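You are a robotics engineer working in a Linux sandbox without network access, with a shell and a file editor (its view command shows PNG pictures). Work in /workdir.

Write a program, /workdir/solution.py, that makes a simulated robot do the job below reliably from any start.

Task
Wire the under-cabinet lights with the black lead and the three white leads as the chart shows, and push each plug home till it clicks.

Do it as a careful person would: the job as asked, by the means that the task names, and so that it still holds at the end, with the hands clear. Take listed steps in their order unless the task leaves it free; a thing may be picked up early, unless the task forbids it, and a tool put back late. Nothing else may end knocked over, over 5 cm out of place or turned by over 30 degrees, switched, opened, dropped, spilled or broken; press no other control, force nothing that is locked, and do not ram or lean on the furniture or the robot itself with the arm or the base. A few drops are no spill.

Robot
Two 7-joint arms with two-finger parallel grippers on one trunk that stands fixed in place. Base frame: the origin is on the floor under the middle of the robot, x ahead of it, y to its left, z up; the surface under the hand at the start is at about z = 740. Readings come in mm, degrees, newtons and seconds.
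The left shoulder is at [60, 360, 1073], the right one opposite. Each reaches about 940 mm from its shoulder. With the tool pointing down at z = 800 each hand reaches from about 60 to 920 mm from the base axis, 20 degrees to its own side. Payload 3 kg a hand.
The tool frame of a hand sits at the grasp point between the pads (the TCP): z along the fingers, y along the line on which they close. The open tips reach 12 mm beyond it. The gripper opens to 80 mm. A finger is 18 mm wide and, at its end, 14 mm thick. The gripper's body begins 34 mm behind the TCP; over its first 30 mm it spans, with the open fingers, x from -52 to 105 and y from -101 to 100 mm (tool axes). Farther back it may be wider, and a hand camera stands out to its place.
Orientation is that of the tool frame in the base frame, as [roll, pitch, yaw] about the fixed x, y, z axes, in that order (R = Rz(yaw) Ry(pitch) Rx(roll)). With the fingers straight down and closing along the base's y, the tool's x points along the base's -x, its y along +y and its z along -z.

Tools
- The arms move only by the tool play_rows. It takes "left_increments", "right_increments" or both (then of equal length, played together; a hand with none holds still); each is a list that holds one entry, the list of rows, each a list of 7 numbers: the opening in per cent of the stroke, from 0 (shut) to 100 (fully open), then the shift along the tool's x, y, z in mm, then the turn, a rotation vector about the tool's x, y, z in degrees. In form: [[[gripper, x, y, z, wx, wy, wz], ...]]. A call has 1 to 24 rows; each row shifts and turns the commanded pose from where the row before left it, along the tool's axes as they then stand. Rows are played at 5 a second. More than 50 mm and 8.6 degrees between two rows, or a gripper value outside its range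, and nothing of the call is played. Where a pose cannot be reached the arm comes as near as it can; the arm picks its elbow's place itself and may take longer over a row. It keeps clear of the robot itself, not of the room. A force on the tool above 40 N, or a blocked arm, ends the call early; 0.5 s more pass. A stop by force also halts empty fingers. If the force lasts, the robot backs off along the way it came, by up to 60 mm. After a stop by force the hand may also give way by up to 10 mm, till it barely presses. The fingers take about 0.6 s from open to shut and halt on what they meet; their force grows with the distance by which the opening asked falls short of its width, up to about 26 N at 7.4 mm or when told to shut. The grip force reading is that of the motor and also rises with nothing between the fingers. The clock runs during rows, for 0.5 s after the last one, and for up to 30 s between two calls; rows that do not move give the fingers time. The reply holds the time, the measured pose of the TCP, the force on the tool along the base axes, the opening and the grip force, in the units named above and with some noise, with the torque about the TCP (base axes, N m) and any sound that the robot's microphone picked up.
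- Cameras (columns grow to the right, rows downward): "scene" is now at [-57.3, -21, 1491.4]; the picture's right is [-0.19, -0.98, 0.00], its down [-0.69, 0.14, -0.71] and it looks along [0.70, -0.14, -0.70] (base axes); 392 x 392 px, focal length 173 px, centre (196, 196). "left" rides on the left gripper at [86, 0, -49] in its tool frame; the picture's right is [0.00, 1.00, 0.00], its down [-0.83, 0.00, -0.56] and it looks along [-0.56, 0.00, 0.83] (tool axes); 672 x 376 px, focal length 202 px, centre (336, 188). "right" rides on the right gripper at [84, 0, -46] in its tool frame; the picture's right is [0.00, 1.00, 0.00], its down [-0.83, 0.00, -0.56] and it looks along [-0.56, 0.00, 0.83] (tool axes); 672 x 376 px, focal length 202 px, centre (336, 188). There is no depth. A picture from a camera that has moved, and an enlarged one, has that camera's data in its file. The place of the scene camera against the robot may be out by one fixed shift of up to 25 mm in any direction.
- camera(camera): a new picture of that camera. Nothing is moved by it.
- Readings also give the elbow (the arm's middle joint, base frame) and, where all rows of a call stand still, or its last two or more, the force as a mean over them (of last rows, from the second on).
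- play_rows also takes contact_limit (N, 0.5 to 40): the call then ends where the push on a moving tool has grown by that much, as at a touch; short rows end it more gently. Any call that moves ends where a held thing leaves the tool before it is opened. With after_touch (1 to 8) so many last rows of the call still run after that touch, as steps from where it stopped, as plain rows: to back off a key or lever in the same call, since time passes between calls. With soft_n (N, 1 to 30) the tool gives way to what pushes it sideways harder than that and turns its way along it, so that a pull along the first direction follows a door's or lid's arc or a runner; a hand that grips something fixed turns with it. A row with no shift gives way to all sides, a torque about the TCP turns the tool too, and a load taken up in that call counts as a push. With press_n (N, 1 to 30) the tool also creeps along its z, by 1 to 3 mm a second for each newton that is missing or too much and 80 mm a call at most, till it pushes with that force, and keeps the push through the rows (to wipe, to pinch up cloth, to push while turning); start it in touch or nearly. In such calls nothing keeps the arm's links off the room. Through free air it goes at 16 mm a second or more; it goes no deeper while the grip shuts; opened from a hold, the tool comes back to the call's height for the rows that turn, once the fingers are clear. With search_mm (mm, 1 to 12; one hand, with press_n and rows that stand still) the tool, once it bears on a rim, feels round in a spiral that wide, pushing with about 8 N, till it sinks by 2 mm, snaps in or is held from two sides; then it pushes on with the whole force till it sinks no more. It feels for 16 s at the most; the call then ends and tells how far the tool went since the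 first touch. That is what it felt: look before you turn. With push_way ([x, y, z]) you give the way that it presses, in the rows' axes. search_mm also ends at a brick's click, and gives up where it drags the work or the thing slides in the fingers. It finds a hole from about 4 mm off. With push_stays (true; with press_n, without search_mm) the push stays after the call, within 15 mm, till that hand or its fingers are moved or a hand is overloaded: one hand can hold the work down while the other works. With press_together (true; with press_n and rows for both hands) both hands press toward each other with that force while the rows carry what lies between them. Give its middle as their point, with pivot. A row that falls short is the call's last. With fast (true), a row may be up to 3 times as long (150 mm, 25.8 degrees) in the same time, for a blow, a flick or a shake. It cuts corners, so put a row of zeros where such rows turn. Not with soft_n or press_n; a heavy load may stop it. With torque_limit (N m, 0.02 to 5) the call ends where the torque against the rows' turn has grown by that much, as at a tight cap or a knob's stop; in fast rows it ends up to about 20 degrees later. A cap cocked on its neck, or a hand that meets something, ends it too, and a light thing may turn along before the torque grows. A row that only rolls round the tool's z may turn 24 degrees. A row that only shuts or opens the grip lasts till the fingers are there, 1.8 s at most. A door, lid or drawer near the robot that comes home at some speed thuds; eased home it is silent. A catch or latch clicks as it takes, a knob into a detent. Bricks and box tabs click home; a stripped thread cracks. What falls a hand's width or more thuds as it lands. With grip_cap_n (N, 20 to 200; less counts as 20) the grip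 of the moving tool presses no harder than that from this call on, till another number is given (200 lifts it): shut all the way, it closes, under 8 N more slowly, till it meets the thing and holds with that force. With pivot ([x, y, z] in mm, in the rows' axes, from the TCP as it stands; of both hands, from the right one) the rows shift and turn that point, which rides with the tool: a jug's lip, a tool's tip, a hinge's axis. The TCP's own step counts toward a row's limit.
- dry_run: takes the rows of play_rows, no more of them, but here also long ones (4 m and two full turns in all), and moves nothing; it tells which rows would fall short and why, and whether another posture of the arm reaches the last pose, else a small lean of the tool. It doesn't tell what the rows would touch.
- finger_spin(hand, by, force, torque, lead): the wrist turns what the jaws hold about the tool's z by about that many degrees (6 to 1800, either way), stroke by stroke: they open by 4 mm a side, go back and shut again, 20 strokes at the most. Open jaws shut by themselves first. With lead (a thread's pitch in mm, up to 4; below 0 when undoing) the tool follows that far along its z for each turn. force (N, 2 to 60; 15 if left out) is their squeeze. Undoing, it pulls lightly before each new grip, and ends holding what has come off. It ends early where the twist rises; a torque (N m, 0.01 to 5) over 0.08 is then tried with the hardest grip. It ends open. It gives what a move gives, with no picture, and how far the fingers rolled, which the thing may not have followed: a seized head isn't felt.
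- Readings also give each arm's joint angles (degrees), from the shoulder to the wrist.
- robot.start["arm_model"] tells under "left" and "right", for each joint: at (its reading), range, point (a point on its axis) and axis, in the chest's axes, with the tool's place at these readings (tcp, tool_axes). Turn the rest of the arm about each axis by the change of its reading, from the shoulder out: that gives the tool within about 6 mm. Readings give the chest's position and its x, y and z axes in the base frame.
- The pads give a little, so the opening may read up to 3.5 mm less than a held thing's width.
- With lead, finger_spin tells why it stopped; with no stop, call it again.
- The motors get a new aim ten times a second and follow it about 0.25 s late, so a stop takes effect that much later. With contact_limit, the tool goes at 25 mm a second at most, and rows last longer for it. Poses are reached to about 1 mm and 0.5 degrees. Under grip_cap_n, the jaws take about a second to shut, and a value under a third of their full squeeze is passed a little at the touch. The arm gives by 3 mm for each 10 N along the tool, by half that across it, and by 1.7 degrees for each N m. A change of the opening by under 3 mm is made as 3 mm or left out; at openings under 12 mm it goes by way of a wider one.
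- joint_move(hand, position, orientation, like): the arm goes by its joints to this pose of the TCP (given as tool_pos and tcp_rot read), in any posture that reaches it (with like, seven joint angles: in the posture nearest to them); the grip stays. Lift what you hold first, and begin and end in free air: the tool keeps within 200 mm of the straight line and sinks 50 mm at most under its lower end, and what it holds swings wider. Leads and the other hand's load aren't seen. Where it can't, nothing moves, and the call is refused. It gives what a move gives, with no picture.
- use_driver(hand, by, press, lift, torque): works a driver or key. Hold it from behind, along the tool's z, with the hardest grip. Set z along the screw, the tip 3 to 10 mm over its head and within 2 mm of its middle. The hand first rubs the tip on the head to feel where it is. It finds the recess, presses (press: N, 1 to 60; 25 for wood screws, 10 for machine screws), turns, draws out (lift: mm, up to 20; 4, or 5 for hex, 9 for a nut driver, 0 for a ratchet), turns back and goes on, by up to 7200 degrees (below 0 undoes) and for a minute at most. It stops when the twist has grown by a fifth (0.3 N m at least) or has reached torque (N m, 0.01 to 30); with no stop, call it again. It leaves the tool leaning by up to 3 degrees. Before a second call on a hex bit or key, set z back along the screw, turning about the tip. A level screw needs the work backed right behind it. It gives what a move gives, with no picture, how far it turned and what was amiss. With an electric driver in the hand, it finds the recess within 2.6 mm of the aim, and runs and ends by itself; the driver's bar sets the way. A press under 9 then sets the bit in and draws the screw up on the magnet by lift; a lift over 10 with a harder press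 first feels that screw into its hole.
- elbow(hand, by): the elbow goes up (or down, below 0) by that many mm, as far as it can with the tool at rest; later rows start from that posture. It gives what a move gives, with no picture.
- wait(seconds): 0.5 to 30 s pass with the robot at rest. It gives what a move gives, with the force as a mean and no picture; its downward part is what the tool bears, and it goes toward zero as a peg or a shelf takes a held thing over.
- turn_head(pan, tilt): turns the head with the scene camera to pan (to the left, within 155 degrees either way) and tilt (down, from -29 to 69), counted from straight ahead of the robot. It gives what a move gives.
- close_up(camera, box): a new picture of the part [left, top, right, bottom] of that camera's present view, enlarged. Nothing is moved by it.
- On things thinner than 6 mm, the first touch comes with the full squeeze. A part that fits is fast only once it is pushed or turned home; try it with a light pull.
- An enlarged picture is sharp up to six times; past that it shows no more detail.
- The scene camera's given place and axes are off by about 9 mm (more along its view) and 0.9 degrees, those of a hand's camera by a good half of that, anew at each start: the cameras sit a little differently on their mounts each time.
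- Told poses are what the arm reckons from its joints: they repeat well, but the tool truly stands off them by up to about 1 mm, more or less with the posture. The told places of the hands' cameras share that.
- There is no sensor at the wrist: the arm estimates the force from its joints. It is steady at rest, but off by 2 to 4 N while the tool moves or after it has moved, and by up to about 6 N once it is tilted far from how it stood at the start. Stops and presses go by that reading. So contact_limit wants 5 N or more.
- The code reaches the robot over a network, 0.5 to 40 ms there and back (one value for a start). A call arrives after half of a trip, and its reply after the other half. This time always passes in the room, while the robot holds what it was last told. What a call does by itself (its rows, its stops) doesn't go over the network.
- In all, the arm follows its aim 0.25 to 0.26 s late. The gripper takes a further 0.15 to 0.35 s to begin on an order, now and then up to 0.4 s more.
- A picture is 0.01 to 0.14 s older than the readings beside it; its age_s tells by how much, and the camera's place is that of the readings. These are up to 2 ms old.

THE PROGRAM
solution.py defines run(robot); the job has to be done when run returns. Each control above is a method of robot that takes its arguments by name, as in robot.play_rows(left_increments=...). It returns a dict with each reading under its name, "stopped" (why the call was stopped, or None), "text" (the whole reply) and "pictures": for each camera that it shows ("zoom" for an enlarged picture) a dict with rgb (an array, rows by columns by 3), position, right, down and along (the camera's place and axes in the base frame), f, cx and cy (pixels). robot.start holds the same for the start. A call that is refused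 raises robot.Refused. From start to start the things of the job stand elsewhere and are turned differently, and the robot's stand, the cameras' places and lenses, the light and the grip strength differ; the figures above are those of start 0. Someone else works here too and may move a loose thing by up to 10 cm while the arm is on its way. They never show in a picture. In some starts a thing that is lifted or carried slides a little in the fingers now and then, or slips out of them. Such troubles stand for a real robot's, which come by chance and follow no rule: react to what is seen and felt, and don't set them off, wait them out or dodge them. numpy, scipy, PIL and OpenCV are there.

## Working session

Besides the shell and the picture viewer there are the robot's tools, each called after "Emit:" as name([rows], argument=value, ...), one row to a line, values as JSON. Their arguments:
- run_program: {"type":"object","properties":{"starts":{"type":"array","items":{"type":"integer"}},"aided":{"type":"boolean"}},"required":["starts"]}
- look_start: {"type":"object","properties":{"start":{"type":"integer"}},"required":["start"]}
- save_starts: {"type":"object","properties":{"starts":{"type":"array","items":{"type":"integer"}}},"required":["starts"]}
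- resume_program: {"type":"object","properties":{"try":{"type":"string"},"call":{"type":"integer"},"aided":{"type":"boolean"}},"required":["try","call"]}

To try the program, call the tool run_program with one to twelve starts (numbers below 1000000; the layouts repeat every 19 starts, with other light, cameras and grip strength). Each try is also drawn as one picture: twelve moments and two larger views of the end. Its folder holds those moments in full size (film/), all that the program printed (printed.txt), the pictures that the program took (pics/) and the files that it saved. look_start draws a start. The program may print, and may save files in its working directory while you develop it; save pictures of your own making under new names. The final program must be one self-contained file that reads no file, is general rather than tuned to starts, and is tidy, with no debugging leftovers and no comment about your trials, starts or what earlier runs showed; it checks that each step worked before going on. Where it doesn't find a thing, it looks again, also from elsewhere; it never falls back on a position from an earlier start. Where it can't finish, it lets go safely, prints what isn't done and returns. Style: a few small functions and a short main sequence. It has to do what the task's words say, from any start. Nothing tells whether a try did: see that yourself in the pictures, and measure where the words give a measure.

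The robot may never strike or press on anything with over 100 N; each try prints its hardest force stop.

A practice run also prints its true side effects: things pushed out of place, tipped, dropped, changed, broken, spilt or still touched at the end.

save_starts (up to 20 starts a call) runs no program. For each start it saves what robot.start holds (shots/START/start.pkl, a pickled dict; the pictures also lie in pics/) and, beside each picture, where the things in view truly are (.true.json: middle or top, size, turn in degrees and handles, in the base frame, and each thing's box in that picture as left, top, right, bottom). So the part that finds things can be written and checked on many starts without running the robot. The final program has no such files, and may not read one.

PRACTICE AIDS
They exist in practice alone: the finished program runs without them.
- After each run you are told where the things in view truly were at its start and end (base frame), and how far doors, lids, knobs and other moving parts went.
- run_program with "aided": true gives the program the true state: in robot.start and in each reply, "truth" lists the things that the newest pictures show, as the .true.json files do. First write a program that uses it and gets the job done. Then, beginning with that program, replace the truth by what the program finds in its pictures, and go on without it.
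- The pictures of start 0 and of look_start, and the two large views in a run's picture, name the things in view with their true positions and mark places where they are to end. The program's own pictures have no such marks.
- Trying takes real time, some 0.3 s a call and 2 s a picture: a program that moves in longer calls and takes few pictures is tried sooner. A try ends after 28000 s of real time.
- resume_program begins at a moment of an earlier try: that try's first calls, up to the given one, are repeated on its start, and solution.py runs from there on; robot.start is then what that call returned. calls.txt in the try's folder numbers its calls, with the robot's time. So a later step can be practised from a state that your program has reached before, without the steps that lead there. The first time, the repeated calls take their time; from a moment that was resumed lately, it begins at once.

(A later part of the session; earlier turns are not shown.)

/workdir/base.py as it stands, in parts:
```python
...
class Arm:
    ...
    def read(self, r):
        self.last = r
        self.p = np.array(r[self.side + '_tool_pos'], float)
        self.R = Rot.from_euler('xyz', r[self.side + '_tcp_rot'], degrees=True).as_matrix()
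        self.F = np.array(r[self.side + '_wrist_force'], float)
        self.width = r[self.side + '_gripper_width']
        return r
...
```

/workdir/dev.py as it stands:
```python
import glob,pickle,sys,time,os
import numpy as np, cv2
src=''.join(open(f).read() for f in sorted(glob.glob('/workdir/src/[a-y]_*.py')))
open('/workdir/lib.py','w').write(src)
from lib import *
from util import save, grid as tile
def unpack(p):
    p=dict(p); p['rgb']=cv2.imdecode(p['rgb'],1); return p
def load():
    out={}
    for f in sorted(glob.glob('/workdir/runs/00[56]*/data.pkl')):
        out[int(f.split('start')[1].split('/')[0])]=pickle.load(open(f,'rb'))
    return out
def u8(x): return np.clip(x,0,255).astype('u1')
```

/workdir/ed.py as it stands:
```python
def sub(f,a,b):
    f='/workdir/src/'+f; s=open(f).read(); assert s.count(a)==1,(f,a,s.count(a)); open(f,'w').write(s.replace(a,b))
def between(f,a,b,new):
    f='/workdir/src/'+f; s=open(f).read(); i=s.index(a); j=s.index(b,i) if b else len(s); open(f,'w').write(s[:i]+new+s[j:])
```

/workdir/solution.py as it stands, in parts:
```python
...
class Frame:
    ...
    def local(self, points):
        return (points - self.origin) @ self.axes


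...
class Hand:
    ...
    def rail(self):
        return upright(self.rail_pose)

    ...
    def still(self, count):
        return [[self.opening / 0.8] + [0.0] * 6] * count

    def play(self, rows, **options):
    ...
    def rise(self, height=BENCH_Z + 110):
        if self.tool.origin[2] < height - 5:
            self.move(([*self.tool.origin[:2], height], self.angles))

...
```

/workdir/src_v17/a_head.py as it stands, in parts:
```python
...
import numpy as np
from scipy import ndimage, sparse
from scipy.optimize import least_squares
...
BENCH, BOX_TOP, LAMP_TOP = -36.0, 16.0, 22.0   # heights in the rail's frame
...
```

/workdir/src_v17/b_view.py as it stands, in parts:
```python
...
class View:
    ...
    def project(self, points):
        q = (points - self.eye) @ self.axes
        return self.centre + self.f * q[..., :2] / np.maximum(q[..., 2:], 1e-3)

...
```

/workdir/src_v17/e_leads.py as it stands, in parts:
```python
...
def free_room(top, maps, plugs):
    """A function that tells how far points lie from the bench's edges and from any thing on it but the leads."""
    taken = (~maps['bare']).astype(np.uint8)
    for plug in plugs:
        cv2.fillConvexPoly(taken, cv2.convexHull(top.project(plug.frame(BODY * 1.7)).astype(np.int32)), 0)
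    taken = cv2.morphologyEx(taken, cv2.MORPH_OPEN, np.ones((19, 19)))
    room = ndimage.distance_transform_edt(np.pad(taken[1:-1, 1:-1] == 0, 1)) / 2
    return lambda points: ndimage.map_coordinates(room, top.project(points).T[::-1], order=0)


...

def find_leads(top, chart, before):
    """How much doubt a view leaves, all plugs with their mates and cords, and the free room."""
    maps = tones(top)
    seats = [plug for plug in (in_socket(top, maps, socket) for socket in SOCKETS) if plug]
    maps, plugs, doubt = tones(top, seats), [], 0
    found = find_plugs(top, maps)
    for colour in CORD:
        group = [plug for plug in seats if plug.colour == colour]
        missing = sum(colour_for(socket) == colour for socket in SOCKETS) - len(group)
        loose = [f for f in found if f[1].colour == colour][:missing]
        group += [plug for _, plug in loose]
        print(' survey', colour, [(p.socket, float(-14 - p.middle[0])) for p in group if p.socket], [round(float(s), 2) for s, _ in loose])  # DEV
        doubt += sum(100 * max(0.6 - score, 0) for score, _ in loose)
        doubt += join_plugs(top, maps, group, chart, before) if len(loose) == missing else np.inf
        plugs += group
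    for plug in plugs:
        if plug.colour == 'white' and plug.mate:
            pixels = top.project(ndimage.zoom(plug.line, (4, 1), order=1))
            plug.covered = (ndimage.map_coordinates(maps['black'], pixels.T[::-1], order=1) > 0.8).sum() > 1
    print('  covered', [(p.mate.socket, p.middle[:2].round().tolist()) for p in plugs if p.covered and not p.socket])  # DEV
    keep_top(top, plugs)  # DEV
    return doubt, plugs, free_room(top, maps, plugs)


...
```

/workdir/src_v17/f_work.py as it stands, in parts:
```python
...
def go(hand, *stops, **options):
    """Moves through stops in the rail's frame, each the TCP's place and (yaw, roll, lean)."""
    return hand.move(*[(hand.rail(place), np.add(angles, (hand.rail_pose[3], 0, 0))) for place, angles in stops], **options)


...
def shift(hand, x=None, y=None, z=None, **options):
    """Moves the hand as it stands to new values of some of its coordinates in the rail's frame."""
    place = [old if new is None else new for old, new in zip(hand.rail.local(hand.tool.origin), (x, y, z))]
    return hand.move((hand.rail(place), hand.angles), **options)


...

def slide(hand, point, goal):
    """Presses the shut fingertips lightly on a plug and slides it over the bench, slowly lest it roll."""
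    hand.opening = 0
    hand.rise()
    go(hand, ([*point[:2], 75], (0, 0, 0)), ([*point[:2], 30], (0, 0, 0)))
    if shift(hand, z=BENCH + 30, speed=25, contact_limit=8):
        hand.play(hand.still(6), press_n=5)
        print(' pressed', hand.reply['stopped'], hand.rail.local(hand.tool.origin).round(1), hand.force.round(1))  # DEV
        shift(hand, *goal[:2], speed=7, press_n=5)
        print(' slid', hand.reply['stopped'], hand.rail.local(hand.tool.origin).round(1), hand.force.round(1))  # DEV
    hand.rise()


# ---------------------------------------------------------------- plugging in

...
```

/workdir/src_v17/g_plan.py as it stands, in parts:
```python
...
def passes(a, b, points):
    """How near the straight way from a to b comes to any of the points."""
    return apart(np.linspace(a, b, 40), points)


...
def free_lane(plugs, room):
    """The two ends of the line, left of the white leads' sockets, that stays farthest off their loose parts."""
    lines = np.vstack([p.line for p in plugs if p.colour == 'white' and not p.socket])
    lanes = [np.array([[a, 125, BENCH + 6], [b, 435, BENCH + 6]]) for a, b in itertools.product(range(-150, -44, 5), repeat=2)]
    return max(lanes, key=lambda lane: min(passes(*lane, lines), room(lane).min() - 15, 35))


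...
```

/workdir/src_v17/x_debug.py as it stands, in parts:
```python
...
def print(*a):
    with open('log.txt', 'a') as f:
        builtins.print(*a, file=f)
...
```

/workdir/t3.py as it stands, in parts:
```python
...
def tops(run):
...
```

```bash
cd /workdir && cat t3.py ed.py show.sh tops.py && grep -H "covered \[(" runs/017*/log.txt | head -60; grep -H "lane" runs/017*/log.txt
```

```text
# offline: replay saved overviews through the planner
from dev import *
import lib
lib.print=builtins.print
class H:
    def __init__(s,side,pose): s.side=side; s.sign=1 if side=='left' else -1; s.rail_pose=np.array(pose); s.rail=upright(pose); s.shoulder=np.array([60,360*s.sign,1073])
def tops(run):
    L=pickle.load(open(f'runs/{run}/log.pkl','rb'))
    out=[]
    for l in L:
        if l[0].startswith('top'):
            p=dict(l[1]); p['rgb']=cv2.imdecode(p['rgb'],1).astype('f4'); p['shown']=np.unpackbits(p['shown'])[:p['rgb'].shape[0]*p['rgb'].shape[1]].reshape(p['rgb'].shape[:2])>0
            out.append((l[0],View(p),set(l[2])))
    pose=[l[6] for l in L if l[0]=='held']
    return out,(pose[0] if pose else [745,-32,776,0])
chart = {'OUT': 'IN', '1': 'B', '2': 'C', '3': 'A'}
chart.update({b: a for a, b in chart.items()})
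if __name__=='__main__':
  for arg in sys.argv[1:]:
    run,ks=arg.split(':'); T,pose=tops(run); plugs=[]
    for k in ks.split(','):
        name,top,seats=T[int(k)]
        builtins.print('==',run,k,sorted(seats))
        lib.keep_top=lambda *a:None
        hands=[H('left',pose),H('right',pose)]
        try:
            t=time.time(); doubt,plugs,room=find_leads(top,chart,plugs); t1=time.time()
            step=next_step(hands,plugs,room,chart,set(seats),[])
            if step and step.action.func is connect: step.action.args[1].middle=seated(step.socket).middle
            if step and 'lane' in step.action.keywords: builtins.print('lane',step.action.keywords['lane'][:,:2].tolist())
            builtins.print('doubt',doubt,round(t1-t),round(time.time()-t1))
        except Trouble as e: builtins.print(e)
def sub(f,a,b):
    f='/workdir/src/'+f; s=open(f).read(); assert s.count(a)==1,(f,a,s.count(a)); open(f,'w').write(s.replace(a,b))
def between(f,a,b,new):
    f='/workdir/src/'+f; s=open(f).read(); i=s.index(a); j=s.index(b,i) if b else len(s); open(f,'w').write(s[:i]+new+s[j:])
#!/bin/sh
# short digest of a run's logs
for d in runs/$1*; do echo "== $d"; grep -e TROUBLE -e GIVE -e ' draw' -e search -e DOUBT -e PRESS -e STOP $d/log.txt | sed -e 's/array//g' -e 's/stopped in row [0-9]* ([a-z]* hand)://' -e 's/; the commanded pose.* \(one\|got\)//' -e 's/  */ /g' | cut -c1-150; done
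import sys,glob,cv2,numpy as np
from util import save
ims=[]
for a in sys.argv[1:]:
    run,ks=a.split(':'); fs=sorted(glob.glob(f'runs/{run}/top*.jpg'))
    for k in ks.split(','):
        im=cv2.resize(cv2.imread(fs[int(k)])[:500,130:1800,::-1],None,fx=.36,fy=.36,interpolation=cv2.INTER_AREA).copy()
        cv2.putText(im,f'{run[4:]} {k}',(5,170),0,.5,(255,255,0),1); ims.append(im)
from util import grid
save('a',grid(ims,2))
runs/017_start103/log.txt:  covered [(None, [-88.0, 191.0]), (None, [-101.0, -281.0])]
runs/017_start103/log.txt:  covered [(None, [-89.0, 191.0]), (None, [-101.0, -281.0])]
runs/017_start103/log.txt:  covered [('B', [-89.0, 200.0])]
runs/017_start103/log.txt:  covered [('B', [-89.0, 200.0])]
runs/017_start103/log.txt:  covered [('B', [-88.0, 201.0])]
runs/017_start108/log.txt:  covered [(None, [-59.0, -161.0]), (None, [-105.0, 308.0])]
runs/017_start108/log.txt:  covered [(None, [-59.0, -161.0]), (None, [-105.0, 309.0])]
runs/017_start111/log.txt:  covered [(None, [-29.0, -333.0]), (None, [-61.0, 139.0])]
runs/017_start111/log.txt:  covered [(None, [-61.0, 140.0]), (None, [-64.0, -333.0])]
runs/017_start111/log.txt:  covered [(None, [-61.0, 140.0]), (None, [-64.0, -332.0])]
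runs/017_start111/log.txt:  covered [(None, [-64.0, -333.0]), (None, [-61.0, 140.0])]
runs/017_start111/log.txt:  covered [('C', [-61.0, 130.0])]
runs/017_start112/log.txt:  covered [(None, [-99.0, -123.0]), (None, [-24.0, 342.0])]
runs/017_start112/log.txt:  covered [(None, [-99.0, -123.0]), (None, [-24.0, 341.0])]
runs/017_start112/log.txt:  covered [(None, [-98.0, -122.0]), (None, [-26.0, 341.0])]
runs/017_start112/log.txt:  covered [(None, [-99.0, -123.0]), (None, [-27.0, 340.0])]
runs/017_start112/log.txt:  covered [('B', [-64.0, 232.0])]
runs/017_start112/log.txt:  covered [('B', [-66.0, 231.0])]
runs/017_start112/log.txt:  covered [('B', [-65.0, 232.0])]
runs/017_start112/log.txt:  covered [('B', [-65.0, 224.0])]
runs/017_start116/log.txt:  covered [(None, [-87.0, 134.0]), (None, [-72.0, -338.0]), (None, [-26.0, -201.0]), (None, [-87.0, 268.0])]
runs/017_start116/log.txt:  covered [(None, [-87.0, 133.0]), (None, [-61.0, -201.0]), (None, [-72.0, -338.0]), (None, [-88.0, 269.0])]
runs/017_start116/log.txt:  covered [(None, [-87.0, 133.0]), (None, [-72.0, -338.0]), (None, [-61.0, -201.0]), (None, [-87.0, 269.0])]
runs/017_start116/log.txt:  covered [(None, [-72.0, -338.0]), ('B', [-79.0, 227.0]), (None, [-88.0, 134.0])]
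runs/017_start116/log.txt:  covered [('B', [-79.0, 227.0]), ('C', [-86.0, 123.0])]
runs/017_start116/log.txt:  covered [('B', [-79.0, 226.0]), ('C', [-85.0, 123.0])]
runs/017_start116/log.txt:  covered [('C', [-84.0, 146.0])]
runs/017_start116/log.txt:  covered [('C', [-89.0, 145.0])]
runs/017_start116/log.txt:  covered [('C', [-88.0, 144.0])]
runs/017_start131/log.txt:  covered [(None, [-98.0, -122.0]), (None, [-24.0, 342.0])]
runs/017_start131/log.txt:  covered [(None, [-98.0, -122.0]), (None, [-23.0, 343.0])]
runs/017_start131/log.txt:  covered [(None, [-98.0, -122.0]), (None, [-26.0, 341.0])]
runs/017_start131/log.txt:  covered [(None, [-98.0, -122.0]), (None, [-26.0, 341.0])]
runs/017_start131/log.txt:  covered [('B', [-65.0, 230.0])]
runs/017_start131/log.txt:  covered [('B', [-67.0, 231.0])]
runs/017_start131/log.txt:  covered [('B', [-66.0, 231.0])]
runs/017_start131/log.txt:  covered [('B', [-65.0, 219.0])]
runs/017_start131/log.txt:  covered [('B', [-65.0, 219.0])]
runs/017_start135/log.txt:  covered [(None, [-87.0, 133.0]), (None, [-27.0, -200.0]), (None, [-72.0, -338.0]), (None, [-88.0, 267.0])]
runs/017_start135/log.txt:  covered [(None, [-72.0, -338.0]), (None, [-58.0, -201.0]), (None, [-87.0, 134.0]), (None, [-88.0, 269.0])]
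runs/017_start135/log.txt:  covered [(None, [-58.0, -201.0]), (None, [-73.0, -338.0]), (None, [-88.0, 134.0]), (None, [-88.0, 269.0])]
runs/017_start135/log.txt:  covered [(None, [-72.0, -338.0]), ('B', [-80.0, 227.0]), (None, [-87.0, 134.0])]
runs/017_start135/log.txt:  covered [('B', [-80.0, 227.0]), ('C', [-86.0, 123.0])]
runs/017_start135/log.txt:  covered [('B', [-79.0, 227.0]), ('C', [-86.0, 123.0])]
runs/017_start96/log.txt:  covered [('B', [-70.0, 205.0])]
runs/017_start103/log.txt: lane [[-65.0, 125.0], [-45.0, 435.0]]
runs/017_start111/log.txt: lane [[-150.0, 125.0], [-145.0, 435.0]]
runs/017_start112/log.txt: lane [[-110.0, 125.0], [-110.0, 435.0]]
runs/017_start116/log.txt: lane [[-105.0, 125.0], [-105.0, 435.0]]
runs/017_start116/log.txt: lane [[-110.0, 125.0], [-105.0, 435.0]]
runs/017_start116/log.txt: lane [[-50.0, 125.0], [-45.0, 435.0]]
runs/017_start131/log.txt: lane [[-110.0, 125.0], [-110.0, 435.0]]
runs/017_start135/log.txt: lane [[-50.0, 125.0], [-45.0, 435.0]]
runs/017_start96/log.txt: lane [[-150.0, 125.0], [-150.0, 435.0]]
```

```bash
cd /workdir && rm -f v/a.png; ls runs/017_start116/top*.jpg | wc -l; python3 tops.py 017_start116:4,5,6,7,8,9 017_start96:2,3,4,5; grep -e option -e ' draw' -e lane runs/017_start116/log.txt | cut -c1-170
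```

```text
15
 draw B ('slide', 'right', 0, array([ -26., -201.]), array([ -60., -201.]), array([ -57., -201.]), -84, 68, 14)
 option A connect right [-164. -169.] -94 72 53 free
 option B connect right [ -61. -201.] -88 82 -9 free
 option C connect right [ -72. -338.] -88 131 131 free
 option OUT lay_aside None [-28. 255.] 82 17 17 None
 draw OUT ('slide', 'left', 0, array([-28., 255.]), array([-65., 275.]), array([-62., 275.]), 82, 15, 30)
 option OUT lay_aside left [-63. 273.] 82 14 14 free
 lane [[-105.0, 125.0], [-105.0, 435.0]]
 drawn None 11.2
 option OUT lay_aside left [-103.  428.] 88 96 96 free
 lane [[-110.0, 125.0], [-105.0, 435.0]]
 drawn None 11.2
 option OUT lay_aside left [-104.  434.] 88 101 101 free
 lane [[-50.0, 125.0], [-45.0, 435.0]]
 drawn None 11.2
 option 2 connect left [-88. 144.] 88 -7 -11 False
 draw 2 ('slide', 'left', 0, array([-88., 144.]), array([-110.,  144.]), array([-107.,  144.]), 88, 10, 32)
 option 2 connect left [-109.  143.] 92 9 -8 free
 option 1 connect left [-75. 201.] 78 17 -12 free
 option 3 connect left [-130.  277.] 80 84 48 free
 option IN connect left [-65. 127.] -96 15 15 free
 option OUT connect left [-81. 369.] 60 144 144 free
```

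View /workdir/v/a.png

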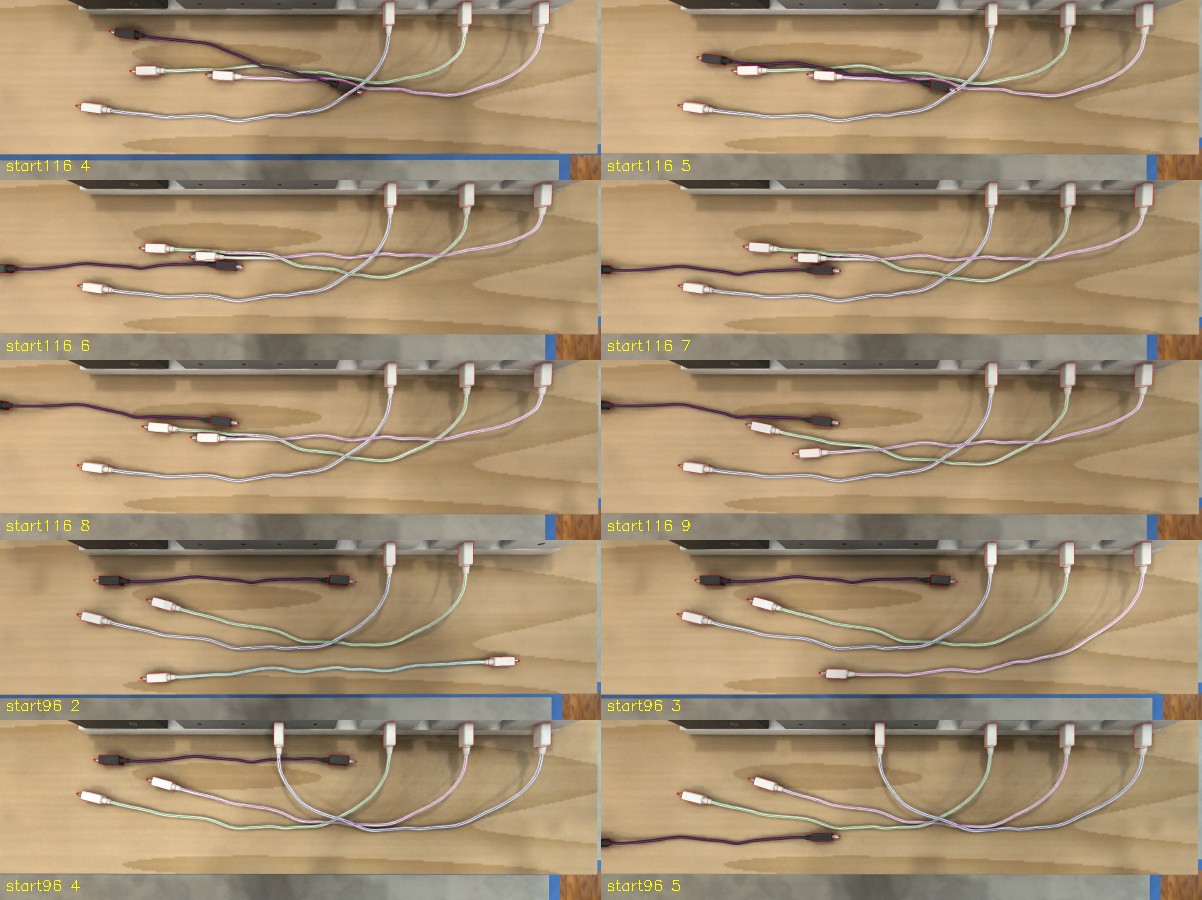

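```bash
cd /workdir && python3 - <<'E'
from ed import *
between('e_leads.py', "    for plug in plugs:\n        if plug.colour == 'white' and plug.mate:", "    print('  covered'", """    if doubt < np.inf:
        mark_covered(top, maps, plugs)
""")
sub('e_leads.py', "def find_leads(top, chart, before):", '''def mark_covered(top, maps, plugs):
    """Notes which white leads show dark where the black one crosses them."""
    lines = {plug: top.project(ndimage.zoom(plug.line, (4, 1), order=1)) for plug in plugs}
    black = np.vstack([lines[plug] for plug in plugs if plug.colour == 'black'])
    for plug, pixels in lines.items():
        dark = ndimage.map_coordinates(maps['black'], pixels.T[::-1], order=1) > 0.8
        plug.covered = plug.colour == 'white' and (dark & (cdist(pixels, black).min(1) < 6)).sum() > 1


def find_leads(top, chart, before):''')
sub('g_plan.py', "    return max(lanes, key=lambda lane: min(passes(*lane, lines), room(lane).min() - 15, 35))",
 "    return max(lanes, key=lambda lane: min(passes(*lane, lines), room(lane).min() - 25, 25) - abs(lane[:, 0] + 60).sum() / 20)")
sub('g_plan.py', '''    """The two ends of the line, left of the white leads' sockets, that stays farthest off their loose parts."""''',
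 '''    """The two ends of a line, left of the white leads' sockets, that keeps off their loose parts and the bench's edge."""''')
E
cat dev.py; ./build.sh; cat > t8.py <<'E'
from t3 import *
import glob
lib.keep_top=lambda *a:None
for arg in sys.argv[1:]:
    run,ks=arg.split(':'); T,pose=tops(run); plugs=[]
    for k in ks.split(','):
        name,top,seats=T[int(k)]
        lib.print=lambda *a:None
        doubt,plugs,room=find_leads(top,chart,plugs)
        loose=[p for p in plugs if p.colour=='white' and not p.socket]
        builtins.print(run,k,round(doubt),[(p.mate.socket,p.middle[:2].round().tolist()) for p in plugs if p.covered and not p.socket], loose and free_lane(plugs,room)[:,0].tolist(),flush=True)
E
(python3 t8.py 017_start116:4,5,6,7,8 017_start96:3,4 017_start111:4,5 017_start103:3,4 > /tmp/o1 &
python3 t8.py 017_start112:4,5,6 017_start131:4,5,6 017_start135:4,5,6 016_start93:3,4,5 > /tmp/o2; wait); cat /tmp/o1 /tmp/o2
```

```text
import glob,pickle,sys,time,os
import numpy as np, cv2
src=''.join(open(f).read() for f in sorted(glob.glob('/workdir/src/[a-y]_*.py')))
open('/workdir/lib.py','w').write(src)
from lib import *
from util import save, grid as tile
def unpack(p):
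    p=dict(p); p['rgb']=cv2.imdecode(p['rgb'],1); return p
def load():
    out={}
    for f in sorted(glob.glob('/workdir/runs/00[56]*/data.pkl')):
        out[int(f.split('start')[1].split('/')[0])]=pickle.load(open(f,'rb'))
    return out
def u8(x): return np.clip(x,0,255).astype('u1')
017_start116 4 0 [('B', [-79.0, 227.0]), ('C', [-86.0, 123.0])] [-60.0, -45.0]
017_start116 5 0 [('B', [-79.0, 226.0]), ('C', [-85.0, 123.0])] [-100.0, -115.0]
017_start116 6 0 [] [-100.0, -115.0]
017_start116 7 0 [] [-50.0, -45.0]
017_start116 8 0 [] [-55.0, -45.0]
017_start96 3 0 [] [-145.0, -120.0]
017_start96 4 0 [] [-145.0, -120.0]
017_start111 4 0 [('C', [-61.0, 130.0])] [-145.0, -130.0]
017_start111 5 0 [] [-150.0, -120.0]
017_start103 3 0 [('B', [-89.0, 200.0])] [-60.0, -45.0]
017_start103 4 0 [('B', [-88.0, 201.0])] [-60.0, -45.0]
017_start112 4 0 [('B', [-64.0, 232.0])] [-105.0, -120.0]
017_start112 5 0 [('B', [-66.0, 231.0])] [-100.0, -120.0]
017_start112 6 0 [('B', [-65.0, 232.0])] [-105.0, -120.0]
017_start131 4 0 [('B', [-65.0, 230.0])] [-105.0, -120.0]
017_start131 5 0 [('B', [-67.0, 231.0])] [-105.0, -120.0]
017_start131 6 0 [('B', [-66.0, 231.0])] [-100.0, -120.0]
017_start135 4 0 [('B', [-80.0, 227.0]), ('C', [-86.0, 123.0])] [-60.0, -45.0]
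017_start135 5 0 [('B', [-79.0, 227.0]), ('C', [-86.0, 123.0])] [-105.0, -115.0]
017_start135 6 0 [] [-90.0, -120.0]
016_start93 3 0 [(None, [-99.0, -122.0]), (None, [-27.0, 339.0])] [-100.0, -120.0]
016_start93 4 0 [('B', [-68.0, 231.0])] [-105.0, -125.0]
016_start93 5 0 [('B', [-68.0, 231.0])] [-95.0, -45.0]
```

```bash
cd /workdir; grep -H -e pressed -e slid runs/015*/log.txt runs/016*/log.txt runs/017*/log.txt | sed -e 's/runs.//' -e 's/.log.txt//' | cut -c1-190 | awk '{print}' | head -130
```

```text
015_start76: draw C ('slide', 'right', 0, array([ -19., -338.]), array([ -65., -338.]), array([ -62., -338.]), -78, 24, 13)
015_start76: pressed None [ -19.7 -338.1  -12.1] [-2.7  0.6  6.5]
015_start76: slid None [ -64.3 -337.8  -12.2] [ 2.7 -0.2  4.7]
015_start76: draw B ('slide', 'right', 0, array([ -83., -282.]), array([-100., -272.]), array([ -97., -272.]), -78, 12, 32)
015_start76: pressed None [ -82.7 -281.4  -12.2] [-2.3  0.1  6. ]
015_start76: slid None [ -99.3 -273.6  -12.4] [ 3.  -0.9  4.6]
015_start76: draw 2 ('slide', 'left', 0, array([-120.,  123.]), array([-140.,  123.]), array([-137.,  123.]), 102, 11, 32)
015_start76: pressed None [-121.2  122.5   -8.9] [ 2.1 -0.3  2.1]
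015_start76: slid stopped in row 11 (left hand): the force on the tool passed its limit at 81 N (the readings are from after the stop); the commanded pose is now the measured one [-134.2  12
015_start76: draw 1 ('slide', 'left', 0, array([-61., 187.]), array([-80., 177.]), array([-77., 177.]), 82, 10, 32)
015_start76: pressed None [-62.7 186.2  -9.3] [ 1.4 -1.3  3.3]
015_start76: slid None [-77.6 178.  -10.3] [2.3 2.8 4.7]
015_start78: draw B ('slide', 'right', 0, array([ -26., -202.]), array([ -60., -192.]), array([ -57., -192.]), -84, 10, 14)
015_start78: pressed None [ -27.2 -201.7  -11.4] [-2.4 -1.9  4.4]
015_start78: slid None [ -58.7 -192.4  -11.4] [-1.3 -2.   7.5]
015_start78: draw 2 ('slide', 'left', 0, array([-86., 124.]), array([-105.,  124.]), array([-102.,  124.]), 90, 12, 33)
015_start78: pressed None [-85.8 124.6 -11.8] [-3.1  2.1  5.1]
015_start78: slid None [-104.1  124.4  -11.8] [0.9 1.7 5.9]
015_start78: draw OUT ('slide', 'left', 0, array([-29., 233.]), array([-65., 233.]), array([-62., 233.]), 74, 102, 14)
015_start78: pressed None [-28.8 231.7 -11.7] [-4.2  1.1  6.3]
015_start78: slid None [-63.  231.7 -11.8] [4.2 0.  4.5]
015_start81: draw A ('slide', 'right', 0, array([ -36., -179.]), array([ -65., -179.]), array([ -62., -179.]), -84, 33, 31)
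015_start81: pressed None [ -36.3 -178.3  -10.6] [0.5 0.  1.8]
015_start81: slid None [ -63.7 -178.3  -11.2] [3.6 0.3 4.7]
015_start82: draw OUT ('slide', 'left', 0, array([-29., 280.]), array([-65., 280.]), array([-62., 280.]), 84, 165, 15)
015_start82: pressed None [-29.8 280.8 -11.3] [ 0.1 -2.5  1.3]
015_start82: slid None [-65.8 280.1 -11.8] [ 3.9 -1.7  4.2]
015_start83: draw A ('slide', 'right', 0, array([ -42., -157.]), array([ -45., -137.]), array([ -42., -137.]), -86, 13, 28)
015_start83: pressed None [ -41.7 -158.   -11.3] [0.2 1.1 1.4]
015_start83: slid None [ -45.  -137.   -11.8] [ 1.6 -2.9  4.3]
015_start83: draw 2 ('slide', 'left', 0, array([-94., 130.]), array([-105.,  140.]), array([-102.,  140.]), 84, 6, 26)
015_start83: pressed None [-93.7 129.5 -11. ] [-1.3  2.6  4.9]
015_start83: slid None [-103.6  137.5  -11. ] [ 4.5 -2.8  4.4]
015_start83: draw 2 ('slide', 'left', 0, array([-104.,  131.]), array([-110.,  141.]), array([-107.,  141.]), 86, 3, 19)
015_start83: pressed None [-104.6  131.9  -10.9] [0.2 2.1 3.7]
015_start83: slid None [-108.5  139.3  -10.8] [ 4.4 -4.7  5.1]
015_start86: draw 1 ('slide', 'left', 0, array([-77., 223.]), array([-65., 203.]), array([-62., 203.]), 74, 10, 32)
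015_start86: pressed None [-77.8 224.3 -10.5] [ 1.1 -0.4  2. ]
015_start86: slid None [-65.3 202.9 -12. ] [1.7 1.6 4.6]
015_start86: draw 1 ('slide', 'left', 0, array([-68., 204.]), array([-125.,  224.]), array([-122.,  224.]), 70, 10, 27)
015_start86: pressed None [-67.9 205.  -11.7] [ 1.3 -0.3  1.7]
015_start86: slid None [-123.1  221.4  -12.1] [ 3.  -1.2  4.7]
015_start86: draw 1 ('slide', 'left', 0, array([-126.,  218.]), array([-105.,  208.]), array([-102.,  208.]), 70, 11, 32)
015_start86: pressed None [-126.1  218.4  -11.7] [1.2 0.5 1.7]
015_start86: slid None [-105.9  209.1  -11.8] [-3.   1.8  6.4]
015_start86: draw 1 ('slide', 'left', 0, array([-107.,  211.]), array([-95., 201.]), array([-92., 201.]), 70, 10, 33)
015_start86: pressed None [-106.7  210.9  -12.2] [ 2.6 -0.1  6.7]
015_start86: slid None [-96.1 202.3 -11.9] [-1.4  0.5  4.7]
015_start86: draw 1 ('slide', 'left', 0, array([-100.,  203.]), array([-85., 193.]), array([-82., 193.]), 68, 12, 33)
015_start86: pressed stopped in row 5 (left hand): the force on the tool passed its limit at 40 N (the readings are from after the stop); the commanded pose is now the measured one [-100.3  
015_start86: slid None [-84.2 194.3 -12. ] [-1.3  2.2  4.8]
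015_start86: draw 1 ('slide', 'left', 0, array([-88., 198.]), array([-75., 188.]), array([-72., 188.]), 66, 13, 33)
015_start86: pressed None [-86.8 198.9 -11.9] [ 1.9 -0.9  5.6]
015_start86: slid None [-75.3 189.2 -12. ] [0.7 2.2 5.1]
015_start86: draw 1 ('slide', 'left', 0, array([-80., 188.]), array([-70., 178.]), array([-67., 178.]), 60, 10, 33)
015_start86: pressed None [-78.9 187.4 -12.1] [0.3 0.  5.1]
015_start86: slid None [-70.3 179.4 -12.2] [-1.8  2.2  4.6]
015_start86: draw 1 ('slide', 'left', 0, array([-74., 183.]), array([-65., 163.]), array([-62., 163.]), 58, 10, 32)
015_start86: pressed None [-75.  183.3 -11.7] [0.9 0.1 2.2]
015_start86: slid None [-64.4 163.6 -12.1] [-0.5  2.9  4.2]
015_start87: draw A ('slide', 'right', 0, array([ -38., -199.]), array([-100., -219.]), array([ -97., -219.]), -82, 29, 27)
015_start87: pressed None [ -37.9 -199.4  -11.3] [-0.3 -0.9  2.4]
015_start87: slid None [ -99.5 -218.2  -11.4] [ 0.7 -0.1  4.8]
015_start87: draw A ('slide', 'right', 0, array([ -97., -217.]), array([ -85., -217.]), array([ -82., -217.]), -86, 10, 33)
015_start87: pressed None [ -96.6 -216.7  -10.3] [-0.8 -1.8  1.1]
015_start87: slid None [ -85.4 -216.5  -11.4] [-3.8 -2.1  5.5]
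015_start87: draw A ('slide', 'right', 0, array([ -88., -217.]), array([ -75., -217.]), array([ -72., -217.]), -84, 11, 33)
015_start87: pressed None [ -87.2 -215.9  -11.3] [-0.4 -1.4  1. ]
015_start87: slid None [ -74.9 -216.5  -11.2] [-3.4 -0.2  6.2]
015_start87: draw A ('slide', 'right', 0, array([ -76., -218.]), array([ -65., -218.]), array([ -62., -218.]), -82, 12, 34)
015_start87: pressed None [ -76.5 -217.1  -11.4] [-0.8 -0.9  3.6]
015_start87: slid None [ -64.6 -217.9  -11.4] [-2.4 -1.4  4. ]
015_start87: draw OUT ('slide', 'left', 0, array([-24., 195.]), array([-65., 195.]), array([-62., 195.]), 88, 86, 14)
015_start87: pressed None [-23.7 195.4 -11.7] [-1.6 -1.7  5.3]
015_start87: slid None [-63.7 195.5 -11.5] [ 4.6 -1.5  4.9]
016_start102: draw A ('slide', 'right', 0, array([ -42., -157.]), array([ -50., -137.]), array([ -47., -137.]), -86, 14, 29)
016_start102: pressed None [ -43.8 -156.5  -11.4] [-3.5  0.7  5.2]
016_start102: slid None [ -48.8 -137.7  -11.5] [ 0.6 -2.   5.6]
016_start106: draw A ('slide', 'right', 0, array([ -37., -199.]), array([-100., -199.]), array([ -97., -199.]), -82, 31, 27)
016_start106: pressed None [ -36.5 -198.9  -11.8] [-3.8  0.5  6. ]
016_start106: slid None [ -99.5 -198.7  -11.6] [2.8 1.2 5. ]
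016_start106: draw OUT ('slide', 'left', 0, array([-23., 195.]), array([-65., 195.]), array([-62., 195.]), 88, 86, 14)
016_start106: pressed None [-22.4 196.3 -12. ] [-3.5  1.6  5.2]
016_start106: slid None [-63.9 196.4 -11.8] [ 2.1 -1.4  4.4]
016_start89: draw 2 ('slide', 'left', 0, array([-23., 123.]), array([-65.,  83.]), array([-62.,  83.]), 96, -2, 7)
016_start89: pressed None [-23.7 123.6 -11.4] [-1.7  2.7  6.8]
016_start89: slid None [-63.6  82.6 -11.3] [4.1 4.2 5.2]
016_start89: draw A ('slide', 'right', 0, array([ -43., -162.]), array([ -60., -172.]), array([ -57., -172.]), -88, 103, 32)
016_start89: pressed None [ -42.3 -163.3  -11.6] [ 0.4 -0.7  0. ]
016_start89: slid None [ -59.6 -171.2  -11.7] [2.9 1.6 4.4]
016_start90: draw A ('slide', 'right', 0, array([ -14., -167.]), array([ -50., -147.]), array([ -44., -147.]), -70, 60, 26)
016_start90: pressed None [ -14.6 -166.   -12.3] [-0.3  1.4  1.3]
016_start90: slid None [ -47.6 -146.4  -12.4] [ 3.6 -0.3  4.8]
016_start92: draw C ('slide', 'right', 0, array([ -28., -332.]), array([ -65., -332.]), array([ -62., -332.]), -86, 25, 14)
016_start92: pressed None [ -29.2 -331.9  -13. ] [-0.3 -1.8  5.5]
016_start92: slid None [ -63.6 -331.6  -12.9] [ 4.5 -1.3  4.3]
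016_start92: draw 2 ('slide', 'left', 0, array([-62., 131.]), array([-80., 101.]), array([-77., 101.]), 96, 20, 29)
016_start92: pressed None [-61.4 131.6 -11.9] [-2.   0.7  6.3]
016_start92: slid None [-78.9 101.1 -11.8] [2.3 2.2 4. ]
016_start92: draw 1 ('slide', 'left', 0, array([-81., 180.]), array([-90., 160.]), array([-87., 160.]), 68, 6, 24)
016_start92: pressed None [-81.3 180.3 -11.7] [-3.   0.3  5.3]
016_start92: slid None [-89.2 161.2 -11.8] [-0.4  3.1  5.1]
016_start93: draw C ('slide', 'right', 0, array([ -28., -259.]), array([ -65., -259.]), array([ -62., -259.]), -90, 102, 14)
016_start93: pressed None [ -27.3 -258.6  -11.7] [-3.8  0.9  5.8]
016_start93: slid None [ -64.  -258.2  -11.7] [0.1 1.8 5.9]
016_start93: draw 2 ('slide', 'left', 0, array([-24., 211.]), array([-65., 191.]), array([-62., 191.]), 88, 7, 9)
016_start93: pressed None [-23.4 211.2 -10.7] [-0.6  0.4  2.6]
016_start93: slid None [-64.4 191.  -10.9] [0.4 0.4 5.1]
016_start93: draw 1 ('slide', 'left', 0, array([-69., 213.]), array([-50., 183.]), array([-47., 183.]), 74, 11, 27)
016_start93: pressed None [-68.  213.1 -11. ] [-3.4  2.7  4.5]
016_start93: slid None [-50.3 184.  -11.1] [-1.1  4.5  5.1]
016_start95: draw C ('slide', 'right', 0, array([ -19., -337.]), array([ -65., -337.]), array([ -62., -337.]), -78, 24, 13)
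016_start95: pressed None [ -18.9 -338.2  -10.7] [ 0.2 -0.7  2.2]
016_start95: slid None [ -64.1 -337.5  -14.1] [ 4.1 -1.6  4.8]
016_start97: draw B ('slide', 'right', 0, array([ -26., -201.]), array([ -60., -201.]), array([ -57., -201.]), -84, 68, 14)
016_start97: pressed None [ -26.3 -201.3  -11.3] [-0.3  1.1  0.6]
016_start97: slid None [ -57.4 -201.1  -11.3] [2.3 0.  4.8]
016_start97: draw OUT ('slide', 'left', 0, array([-31., 239.]), array([-65., 239.]), array([-62., 239.]), 76, 111, 15)
016_start97: pressed None [-31.6 238.2 -10.9] [-3.1  1.2  4.9]
016_start97: slid None [-63.9 238.1 -11. ] [3.3 1.2 5. ]
017_start108: draw A ('slide', 'right', 0, array([ -44., -162.]), array([ -60., -162.]), array([ -57., -162.]), -88, 109, 32)
017_start108: pressed None [ -43.3 -162.4  -10.7] [1.5 1.7 1.6]
017_start108: slid None [ -59.2 -161.9  -11.4] [ 3.1 -0.3  4.3]
017_start108: draw 2 ('slide', 'left', 0, array([-23., 123.]), array([-65.,  83.]), array([-62.,  83.]), 96, 2, 8)
017_start108: pressed None [-23.  123.5 -11.6] [-0.3  0.6  2.9]
017_start108: slid None [-64.3  82.8 -11.5] [0.9 4.1 6. ]
017_start111: draw C ('slide', 'right', 0, array([ -29., -333.]), array([ -65., -333.]), array([ -62., -333.]), -86, 26, 14)
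017_start111: pressed None [ -29.1 -332.8  -11.9] [-1.   0.7  1. ]
017_start111: slid None [ -63.8 -332.9  -12. ] [3.1 0.6 5.3]
017_start111: draw 2 ('slide', 'left', 0, array([-102.,  137.]), array([-95., 117.]), array([-92., 117.]), 94, 14, 32)
```

```bash
cd /workdir && for k in "('slide'" "('draw_by_cord'" "('draw_by_plug'" " search" "PRESS" "TROUBLE" "DOUBT" " lane" "GIVE"; do echo "$k: $(cat runs/01[567]*/log.txt | grep -cF "$k")"; done; grep -H TROUBLE runs/01[567]*/log.txt | cut -c1-160; grep -H -e "draw_by" runs/01[567]*/log.txt | cut -c1-200; for d in runs/01[567]*; do echo -n "$(ls $d/top*.jpg | wc -l) "; done; echo; tail -2 runs/017_start116/calls.txt | cut -c1-200
```

```text
('slide': 57
('draw_by_cord': 1
('draw_by_plug': 24
 search: 3
PRESS: 0
TROUBLE: 1
DOUBT: 16
 lane: 9
GIVE: 1
runs/015_start85/log.txt:TROUBLE the lead was caught or slipped on the way
runs/015_start76/log.txt: draw IN ('draw_by_plug', 'left', 64, array([-57., 295.]), array([-120.,  415.]), array([-53., 118.]), -90, 10, 13)
runs/015_start77/log.txt: draw IN ('draw_by_plug', 'left', 65, array([-37., 276.]), array([-140.,  456.]), array([-37., 168.]), -82, 61, 6)
runs/015_start78/log.txt: draw IN ('draw_by_plug', 'left', 65, array([-62., 235.]), array([-100.,  430.]), array([-69., 122.]), -95, 11, 13)
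runs/015_start79/log.txt: draw IN ('draw_by_plug', 'left', 64, array([-48., 306.]), array([-130.,  456.]), array([-36., 163.]), -85, 56, 8)
runs/015_start80/log.txt: draw IN ('draw_by_plug', 'left', 65, array([-66., 268.]), array([-130.,  418.]), array([-50., 119.]), -89, 12, 11)
runs/015_start81/log.txt: draw IN ('draw_by_plug', 'left', 66, array([-55., 180.]), array([-60., 420.]), array([-96., 116.]), -101, 10, 11)
runs/015_start82/log.txt: draw IN ('draw_by_plug', 'left', 65, array([-65., 281.]), array([-130.,  416.]), array([-50., 117.]), -85, 12, 12)
runs/015_start83/log.txt: draw IN ('draw_by_plug', 'left', 65, array([-64., 246.]), array([-140.,  426.]), array([-53., 127.]), -83, 23, 11)
runs/015_start84/log.txt: draw IN ('draw_by_plug', 'left', 65, array([-47., 249.]), array([-100.,  429.]), array([-82., 126.]), -107, 12, 13)
runs/015_start84/log.txt: draw IN ('draw_by_cord', 'left', 18, array([-103.,  203.]), array([-100.,  218.]), array([-87., 122.]), -83, 14, 25)
runs/015_start85/log.txt: draw IN ('draw_by_plug', 'left', 65, array([-28., 343.]), array([-80., 418.]), array([-32., 119.]), -90, 12, 6)
runs/015_start86/log.txt: draw IN ('draw_by_plug', 'left', 65, array([-32., 263.]), array([-120.,  413.]), array([-37., 120.]), -91, 12, 8)
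runs/015_start87/log.txt: draw IN ('draw_by_plug', 'left', 64, array([-64., 195.]), array([-140.,  435.]), array([-60., 135.]), -77, 25, 11)
runs/016_start102/log.txt: draw IN ('draw_by_plug', 'left', 65, array([-65., 246.]), array([-140.,  426.]), array([-54., 127.]), -83, 23, 11)
runs/016_start105/log.txt: draw IN ('draw_by_plug', 'left', 65, array([-33., 263.]), array([-120.,  413.]), array([-37., 120.]), -91, 13, 8)
runs/016_start106/log.txt: draw IN ('draw_by_plug', 'left', 65, array([-65., 196.]), array([-140.,  421.]), array([-58., 120.]), -77, 17, 11)
runs/016_start88/log.txt: draw IN ('draw_by_plug', 'left', 65, array([-51., 267.]), array([-120.,  417.]), array([-43., 118.]), -88, 12, 10)
runs/016_start89/log.txt: draw IN ('draw_by_plug', 'left', 65, array([-62., 302.]), array([-110.,  422.]), array([-64., 119.]), -90, 11, 15)
runs/016_start90/log.txt: draw IN ('draw_by_plug', 'left', 65, array([-51., 272.]), array([-100.,  422.]), array([-41., 117.]), -88, 10, 10)
runs/016_start91/log.txt: draw IN ('draw_by_plug', 'left', 65, array([-51., 287.]), array([-100.,  422.]), array([-47., 118.]), -88, 11, 12)
runs/016_start92/log.txt: draw IN ('draw_by_plug', 'left', 65, array([-57., 211.]), array([-110.,  421.]), array([-94., 117.]), -98, 11, 12)
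runs/016_start94/log.txt: draw IN ('draw_by_plug', 'left', 65, array([-38., 299.]), array([-140.,  464.]), array([-34., 176.]), -84, 69, 4)
runs/016_start95/log.txt: draw IN ('draw_by_plug', 'left', 64, array([-56., 296.]), array([-120.,  416.]), array([-53., 119.]), -90, 11, 13)
runs/016_start97/log.txt: draw IN ('draw_by_plug', 'left', 65, array([-61., 241.]), array([-130.,  421.]), array([-65., 120.]), -94, 11, 13)
runs/017_start108/log.txt: draw IN ('draw_by_plug', 'left', 65, array([-61., 303.]), array([-110.,  423.]), array([-63., 118.]), -91, 11, 15)
14 10 15 10 10 11 11 13 11 11 19 15 11 10 12 10 12 11 10 13 13 10 11 16 10 12 12 13 15 14 13 10 
405 818.3 s close_up
406 833.5 s play_rows
```

```bash
cd /workdir && python3 - <<'E'
from ed import *
between('f_work.py', "def slide(hand, point, goal):", "# ---------------------------------------------------------------- plugging in", '''def slide(hand, point, goal):
    """Presses the shut fingertips lightly on a plug and slides it over the bench, slowly lest it roll."""
    hand.opening = 0
    hand.rise()
    go(hand, ([*point[:2], 75], (0, 0, 0)), ([*point[:2], 30], (0, 0, 0)))
    clear = shift(hand, z=BENCH + 30, speed=25, contact_limit=8) and not hand.play(hand.still(6), press_n=5)['stopped']
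    print(' pressed', hand.reply['stopped'], hand.rail.local(hand.tool.origin).round(1), hand.force.round(1))  # DEV
    if clear and hand.rail.local(hand.tool.origin)[2] < BENCH + 26.2:   # any higher, the plug rests on a cord
        shift(hand, *goal[:2], speed=7, press_n=5)
        print(' slid', hand.reply['stopped'], hand.rail.local(hand.tool.origin).round(1), hand.force.round(1))  # DEV
    hand.rise()


''')
sub('a_head.py', 'from scipy import ndimage, sparse', 'from scipy import ndimage')
E
grep -n sparse src/*.py; cat > final.sh <<'E'
#!/bin/sh
# builds the final solution.py: no DEV lines, no debug module
cd /workdir; cat $(ls src/[a-y]_*.py | grep -v x_debug) | grep -v '# DEV$' > solution.py; python3 -c "import solution"
E
chmod +x final.sh; ./final.sh; wc solution.py; grep -n -e DEV -e 'print(' -e builtins -e 'open(' solution.py; python3 -m pyflakes solution.py 2>&1 | head; python3 -m pycodestyle --max-line-length=130 solution.py 2>&1 | head; awk 'length>125' solution.py | wc -l;  awk 'length>125 {print length": "FNR}' solution.py | tr '\n' ' '
```

```text
 1137  7355 56431 solution.py
1121:            print('Trying again:', trouble)
1131:        print('Stopped:', trouble)
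1137:    print('Not done: no plug has clicked into ' + ', '.join(left) if left else 'All eight plugs have clicked home.')
python3.13: No module named pyflakes
python3.13: No module named pycodestyle
16
130: 493 127: 524 130: 532 130: 538 128: 545 134: 615 132: 672 131: 673 135: 679 129: 797 129: 934 126: 966 126: 988 126: 1034 127: 1058 126: 1059 
```

```bash
cd /workdir && awk 'length>120 {print FNR": "$0}' solution.py; python3 - <<'E'
import ast,re
s=open('solution.py').read(); t=ast.parse(s)
names=[n.id for n in ast.walk(t) if isinstance(n,ast.Name) and isinstance(n.ctx,ast.Load)]+[n.attr for n in ast.walk(t) if isinstance(n,ast.Attribute)]
for n in ast.walk(t):
    if isinstance(n,(ast.FunctionDef,ast.ClassDef)) and n.name not in names: print('unused def',n.name)
    if isinstance(n,(ast.Import,ast.ImportFrom)):
        for a in n.names:
            if (a.asname or a.name) not in names: print('unused import',a.name)
for n in t.body:
    if isinstance(n,ast.Assign):
        for m in ast.walk(n):
            if isinstance(m,ast.Name) and isinstance(m.ctx,ast.Store) and m.id not in names: print('unused const',m.id)
for f in ast.walk(t):
    if isinstance(f,ast.FunctionDef):
        loads={n.id for n in ast.walk(f) if isinstance(n,ast.Name) and isinstance(n.ctx,ast.Load)}
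        for v in {n.id for n in ast.walk(f) if isinstance(n,ast.Name) and isinstance(n.ctx,ast.Store)}|{a.arg for a in f.args.args}:
            if v not in loads and v not in '_': print('unused var',f.name,v)
E
```

```text
101:     """The tool's axes for (yaw, roll, lean). With all three zero it points down and its camera is on the robot's side."""
216:         points = upright([700, 0, BENCH_Z - BENCH + BOX_TOP, yaw])(grid(np.arange(-250, 350, 2), np.arange(-620, 620, 2), 0))
239:             peak = [(a - c) / (2 * (a - 2 * b + c) - 1e-9) for a, b, c in (match[i - 1:i + 2, j], match[i, j - 1:j + 2])]
317:             near = [b for b in boxes if 0.75 < np.linalg.norm(b[1] - b[0]) / size < 1.33 and abs(b - box).max() < 2.6 * size]
335:     spots = [hand.rail(grid(np.arange(19, 2, -0.3), SOCKETS[lamp] + np.arange(32, -32, -0.3), BOX_TOP)) for lamp in LAMPS]
490:             _, plug = fit_plug(top, maps, Plug(colour, top.eye + ray * (top.eye[2] - BENCH - 6), 0.0), range(0, 360, 10), 24)
493:         if all((abs(p.frame.local(plug.middle)[:2]) > ((26, 10) if p.colour == plug.colour else (14, 8))).any() for _, p in kept):
524:     places, headings = plug.frame([[-24, side, 0] for side in np.arange(-2, 2.1, 0.5)]), np.full(9, np.radians(plug.yaw + 180))
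530:         drop = max(cord_height(plug, count * step), *(cord_height(e, length - count * step) for e in ends)) - places[0, 2]
532:         before, places = places[parents], places[parents] + np.c_[run * np.cos(headings), run * np.sin(headings), 0 * bend + drop]
538:         cells = np.round(np.c_[places[order, :2] * 1.3, np.degrees(headings[order]) / 4]).astype(np.int64) @ [1 << 32, 1 << 16, 1]
545:             arrival = (totals * length / (count * step) + np.minimum(gap[:, 1] ** 2 / 4, 50) + np.maximum(abs(gap[:, 0]) - 4, 0)
615:     own, bench = (cv2.getRectSubPix(np.float32(maps[k]), (200, 200), (corner + 99.5).tolist()) for k in (colour_for(socket), 'bench'))
672:     parts = [grid([-22, 0, 22], np.linspace(-101, 101, 41), -34), grid([-52, -30], [-20, 20], -42), grid([70, 112], [-18, 18], -45)]
673:     parts += [grid([-10, 10], [-opening / 2 - out, opening / 2 + out], z) for out, z in ((13, 12), (14, -6), (23, -22), (23, -30))]
679:     blocks = [((-2, -325, BENCH), (68, 300, BENCH + 18)), ((0, -320, BENCH), (68, 300, BOX_TOP)), ((80, -400, BENCH), (400, 400, 300))]
698:     return hand.move(*[(hand.rail(place), np.add(angles, (hand.rail_pose[3], 0, 0))) for place, angles in stops], **options)
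797:     if not go(hand, *[(place, (heading(along), 0, 0)) for place in (low, high, high - 30 * Z, low)], speed=25, contact_limit=12):
934:         rights = [p for p in plugs if p.colour == colour and not (p.socket or p.mate.socket) and p.middle[1] <= p.mate.middle[1]]
966:     return back and any(passes(place, socket_point(socket) - 60 * X, p.cord) < 6 for p in plugs if p.socket and p.mate.socket)
988:             chains[:, k] = chains[:, k - 1] + link * np.minimum(1, links[k - 1] / np.linalg.norm(link, axis=1, keepdims=True))
993:     """Ways to get hold of a lead so as to move this plug: the hand, the place, how far along the cord, and the action."""
999:         if i >= last + 8 and cord[i, 2] < BENCH + 6 and crowding(upright([*cord[i], yaw]), plugs, plug, CORD_GAP, 0) > 3:
1018:     xs, ys = (np.arange(-140, -55, 10), np.arange(-240, 241, 15)) if i else (np.arange(-150, -39, 5), np.arange(-40, 41, 10))
1031:         chain = np.vstack([point, plug.cord[i:0:-3][1:], plug.frame([[-24, 0, 0], [0, 0, 0]])]) * [1, 1, 0] + (BENCH + 6) * Z
1034:             moved, way = Plug(plug.colour, after[-1] + 3 * X, heading(after[-1] - after[-2])), np.linalg.norm(goal - chain[0])
1056:     """The two ends of a line, left of the white leads' sockets, that keeps off their loose parts and the bench's edge."""
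1058:     lanes = [np.array([[a, 125, BENCH + 6], [b, 435, BENCH + 6]]) for a, b in itertools.product(range(-150, -44, 5), repeat=2)]
1059:     return max(lanes, key=lambda lane: min(passes(*lane, lines), room(lane).min() - 25, 25) - abs(lane[:, 0] + 60).sum() / 20)
unused def __init__
unused def __call__
unused def __init__
```

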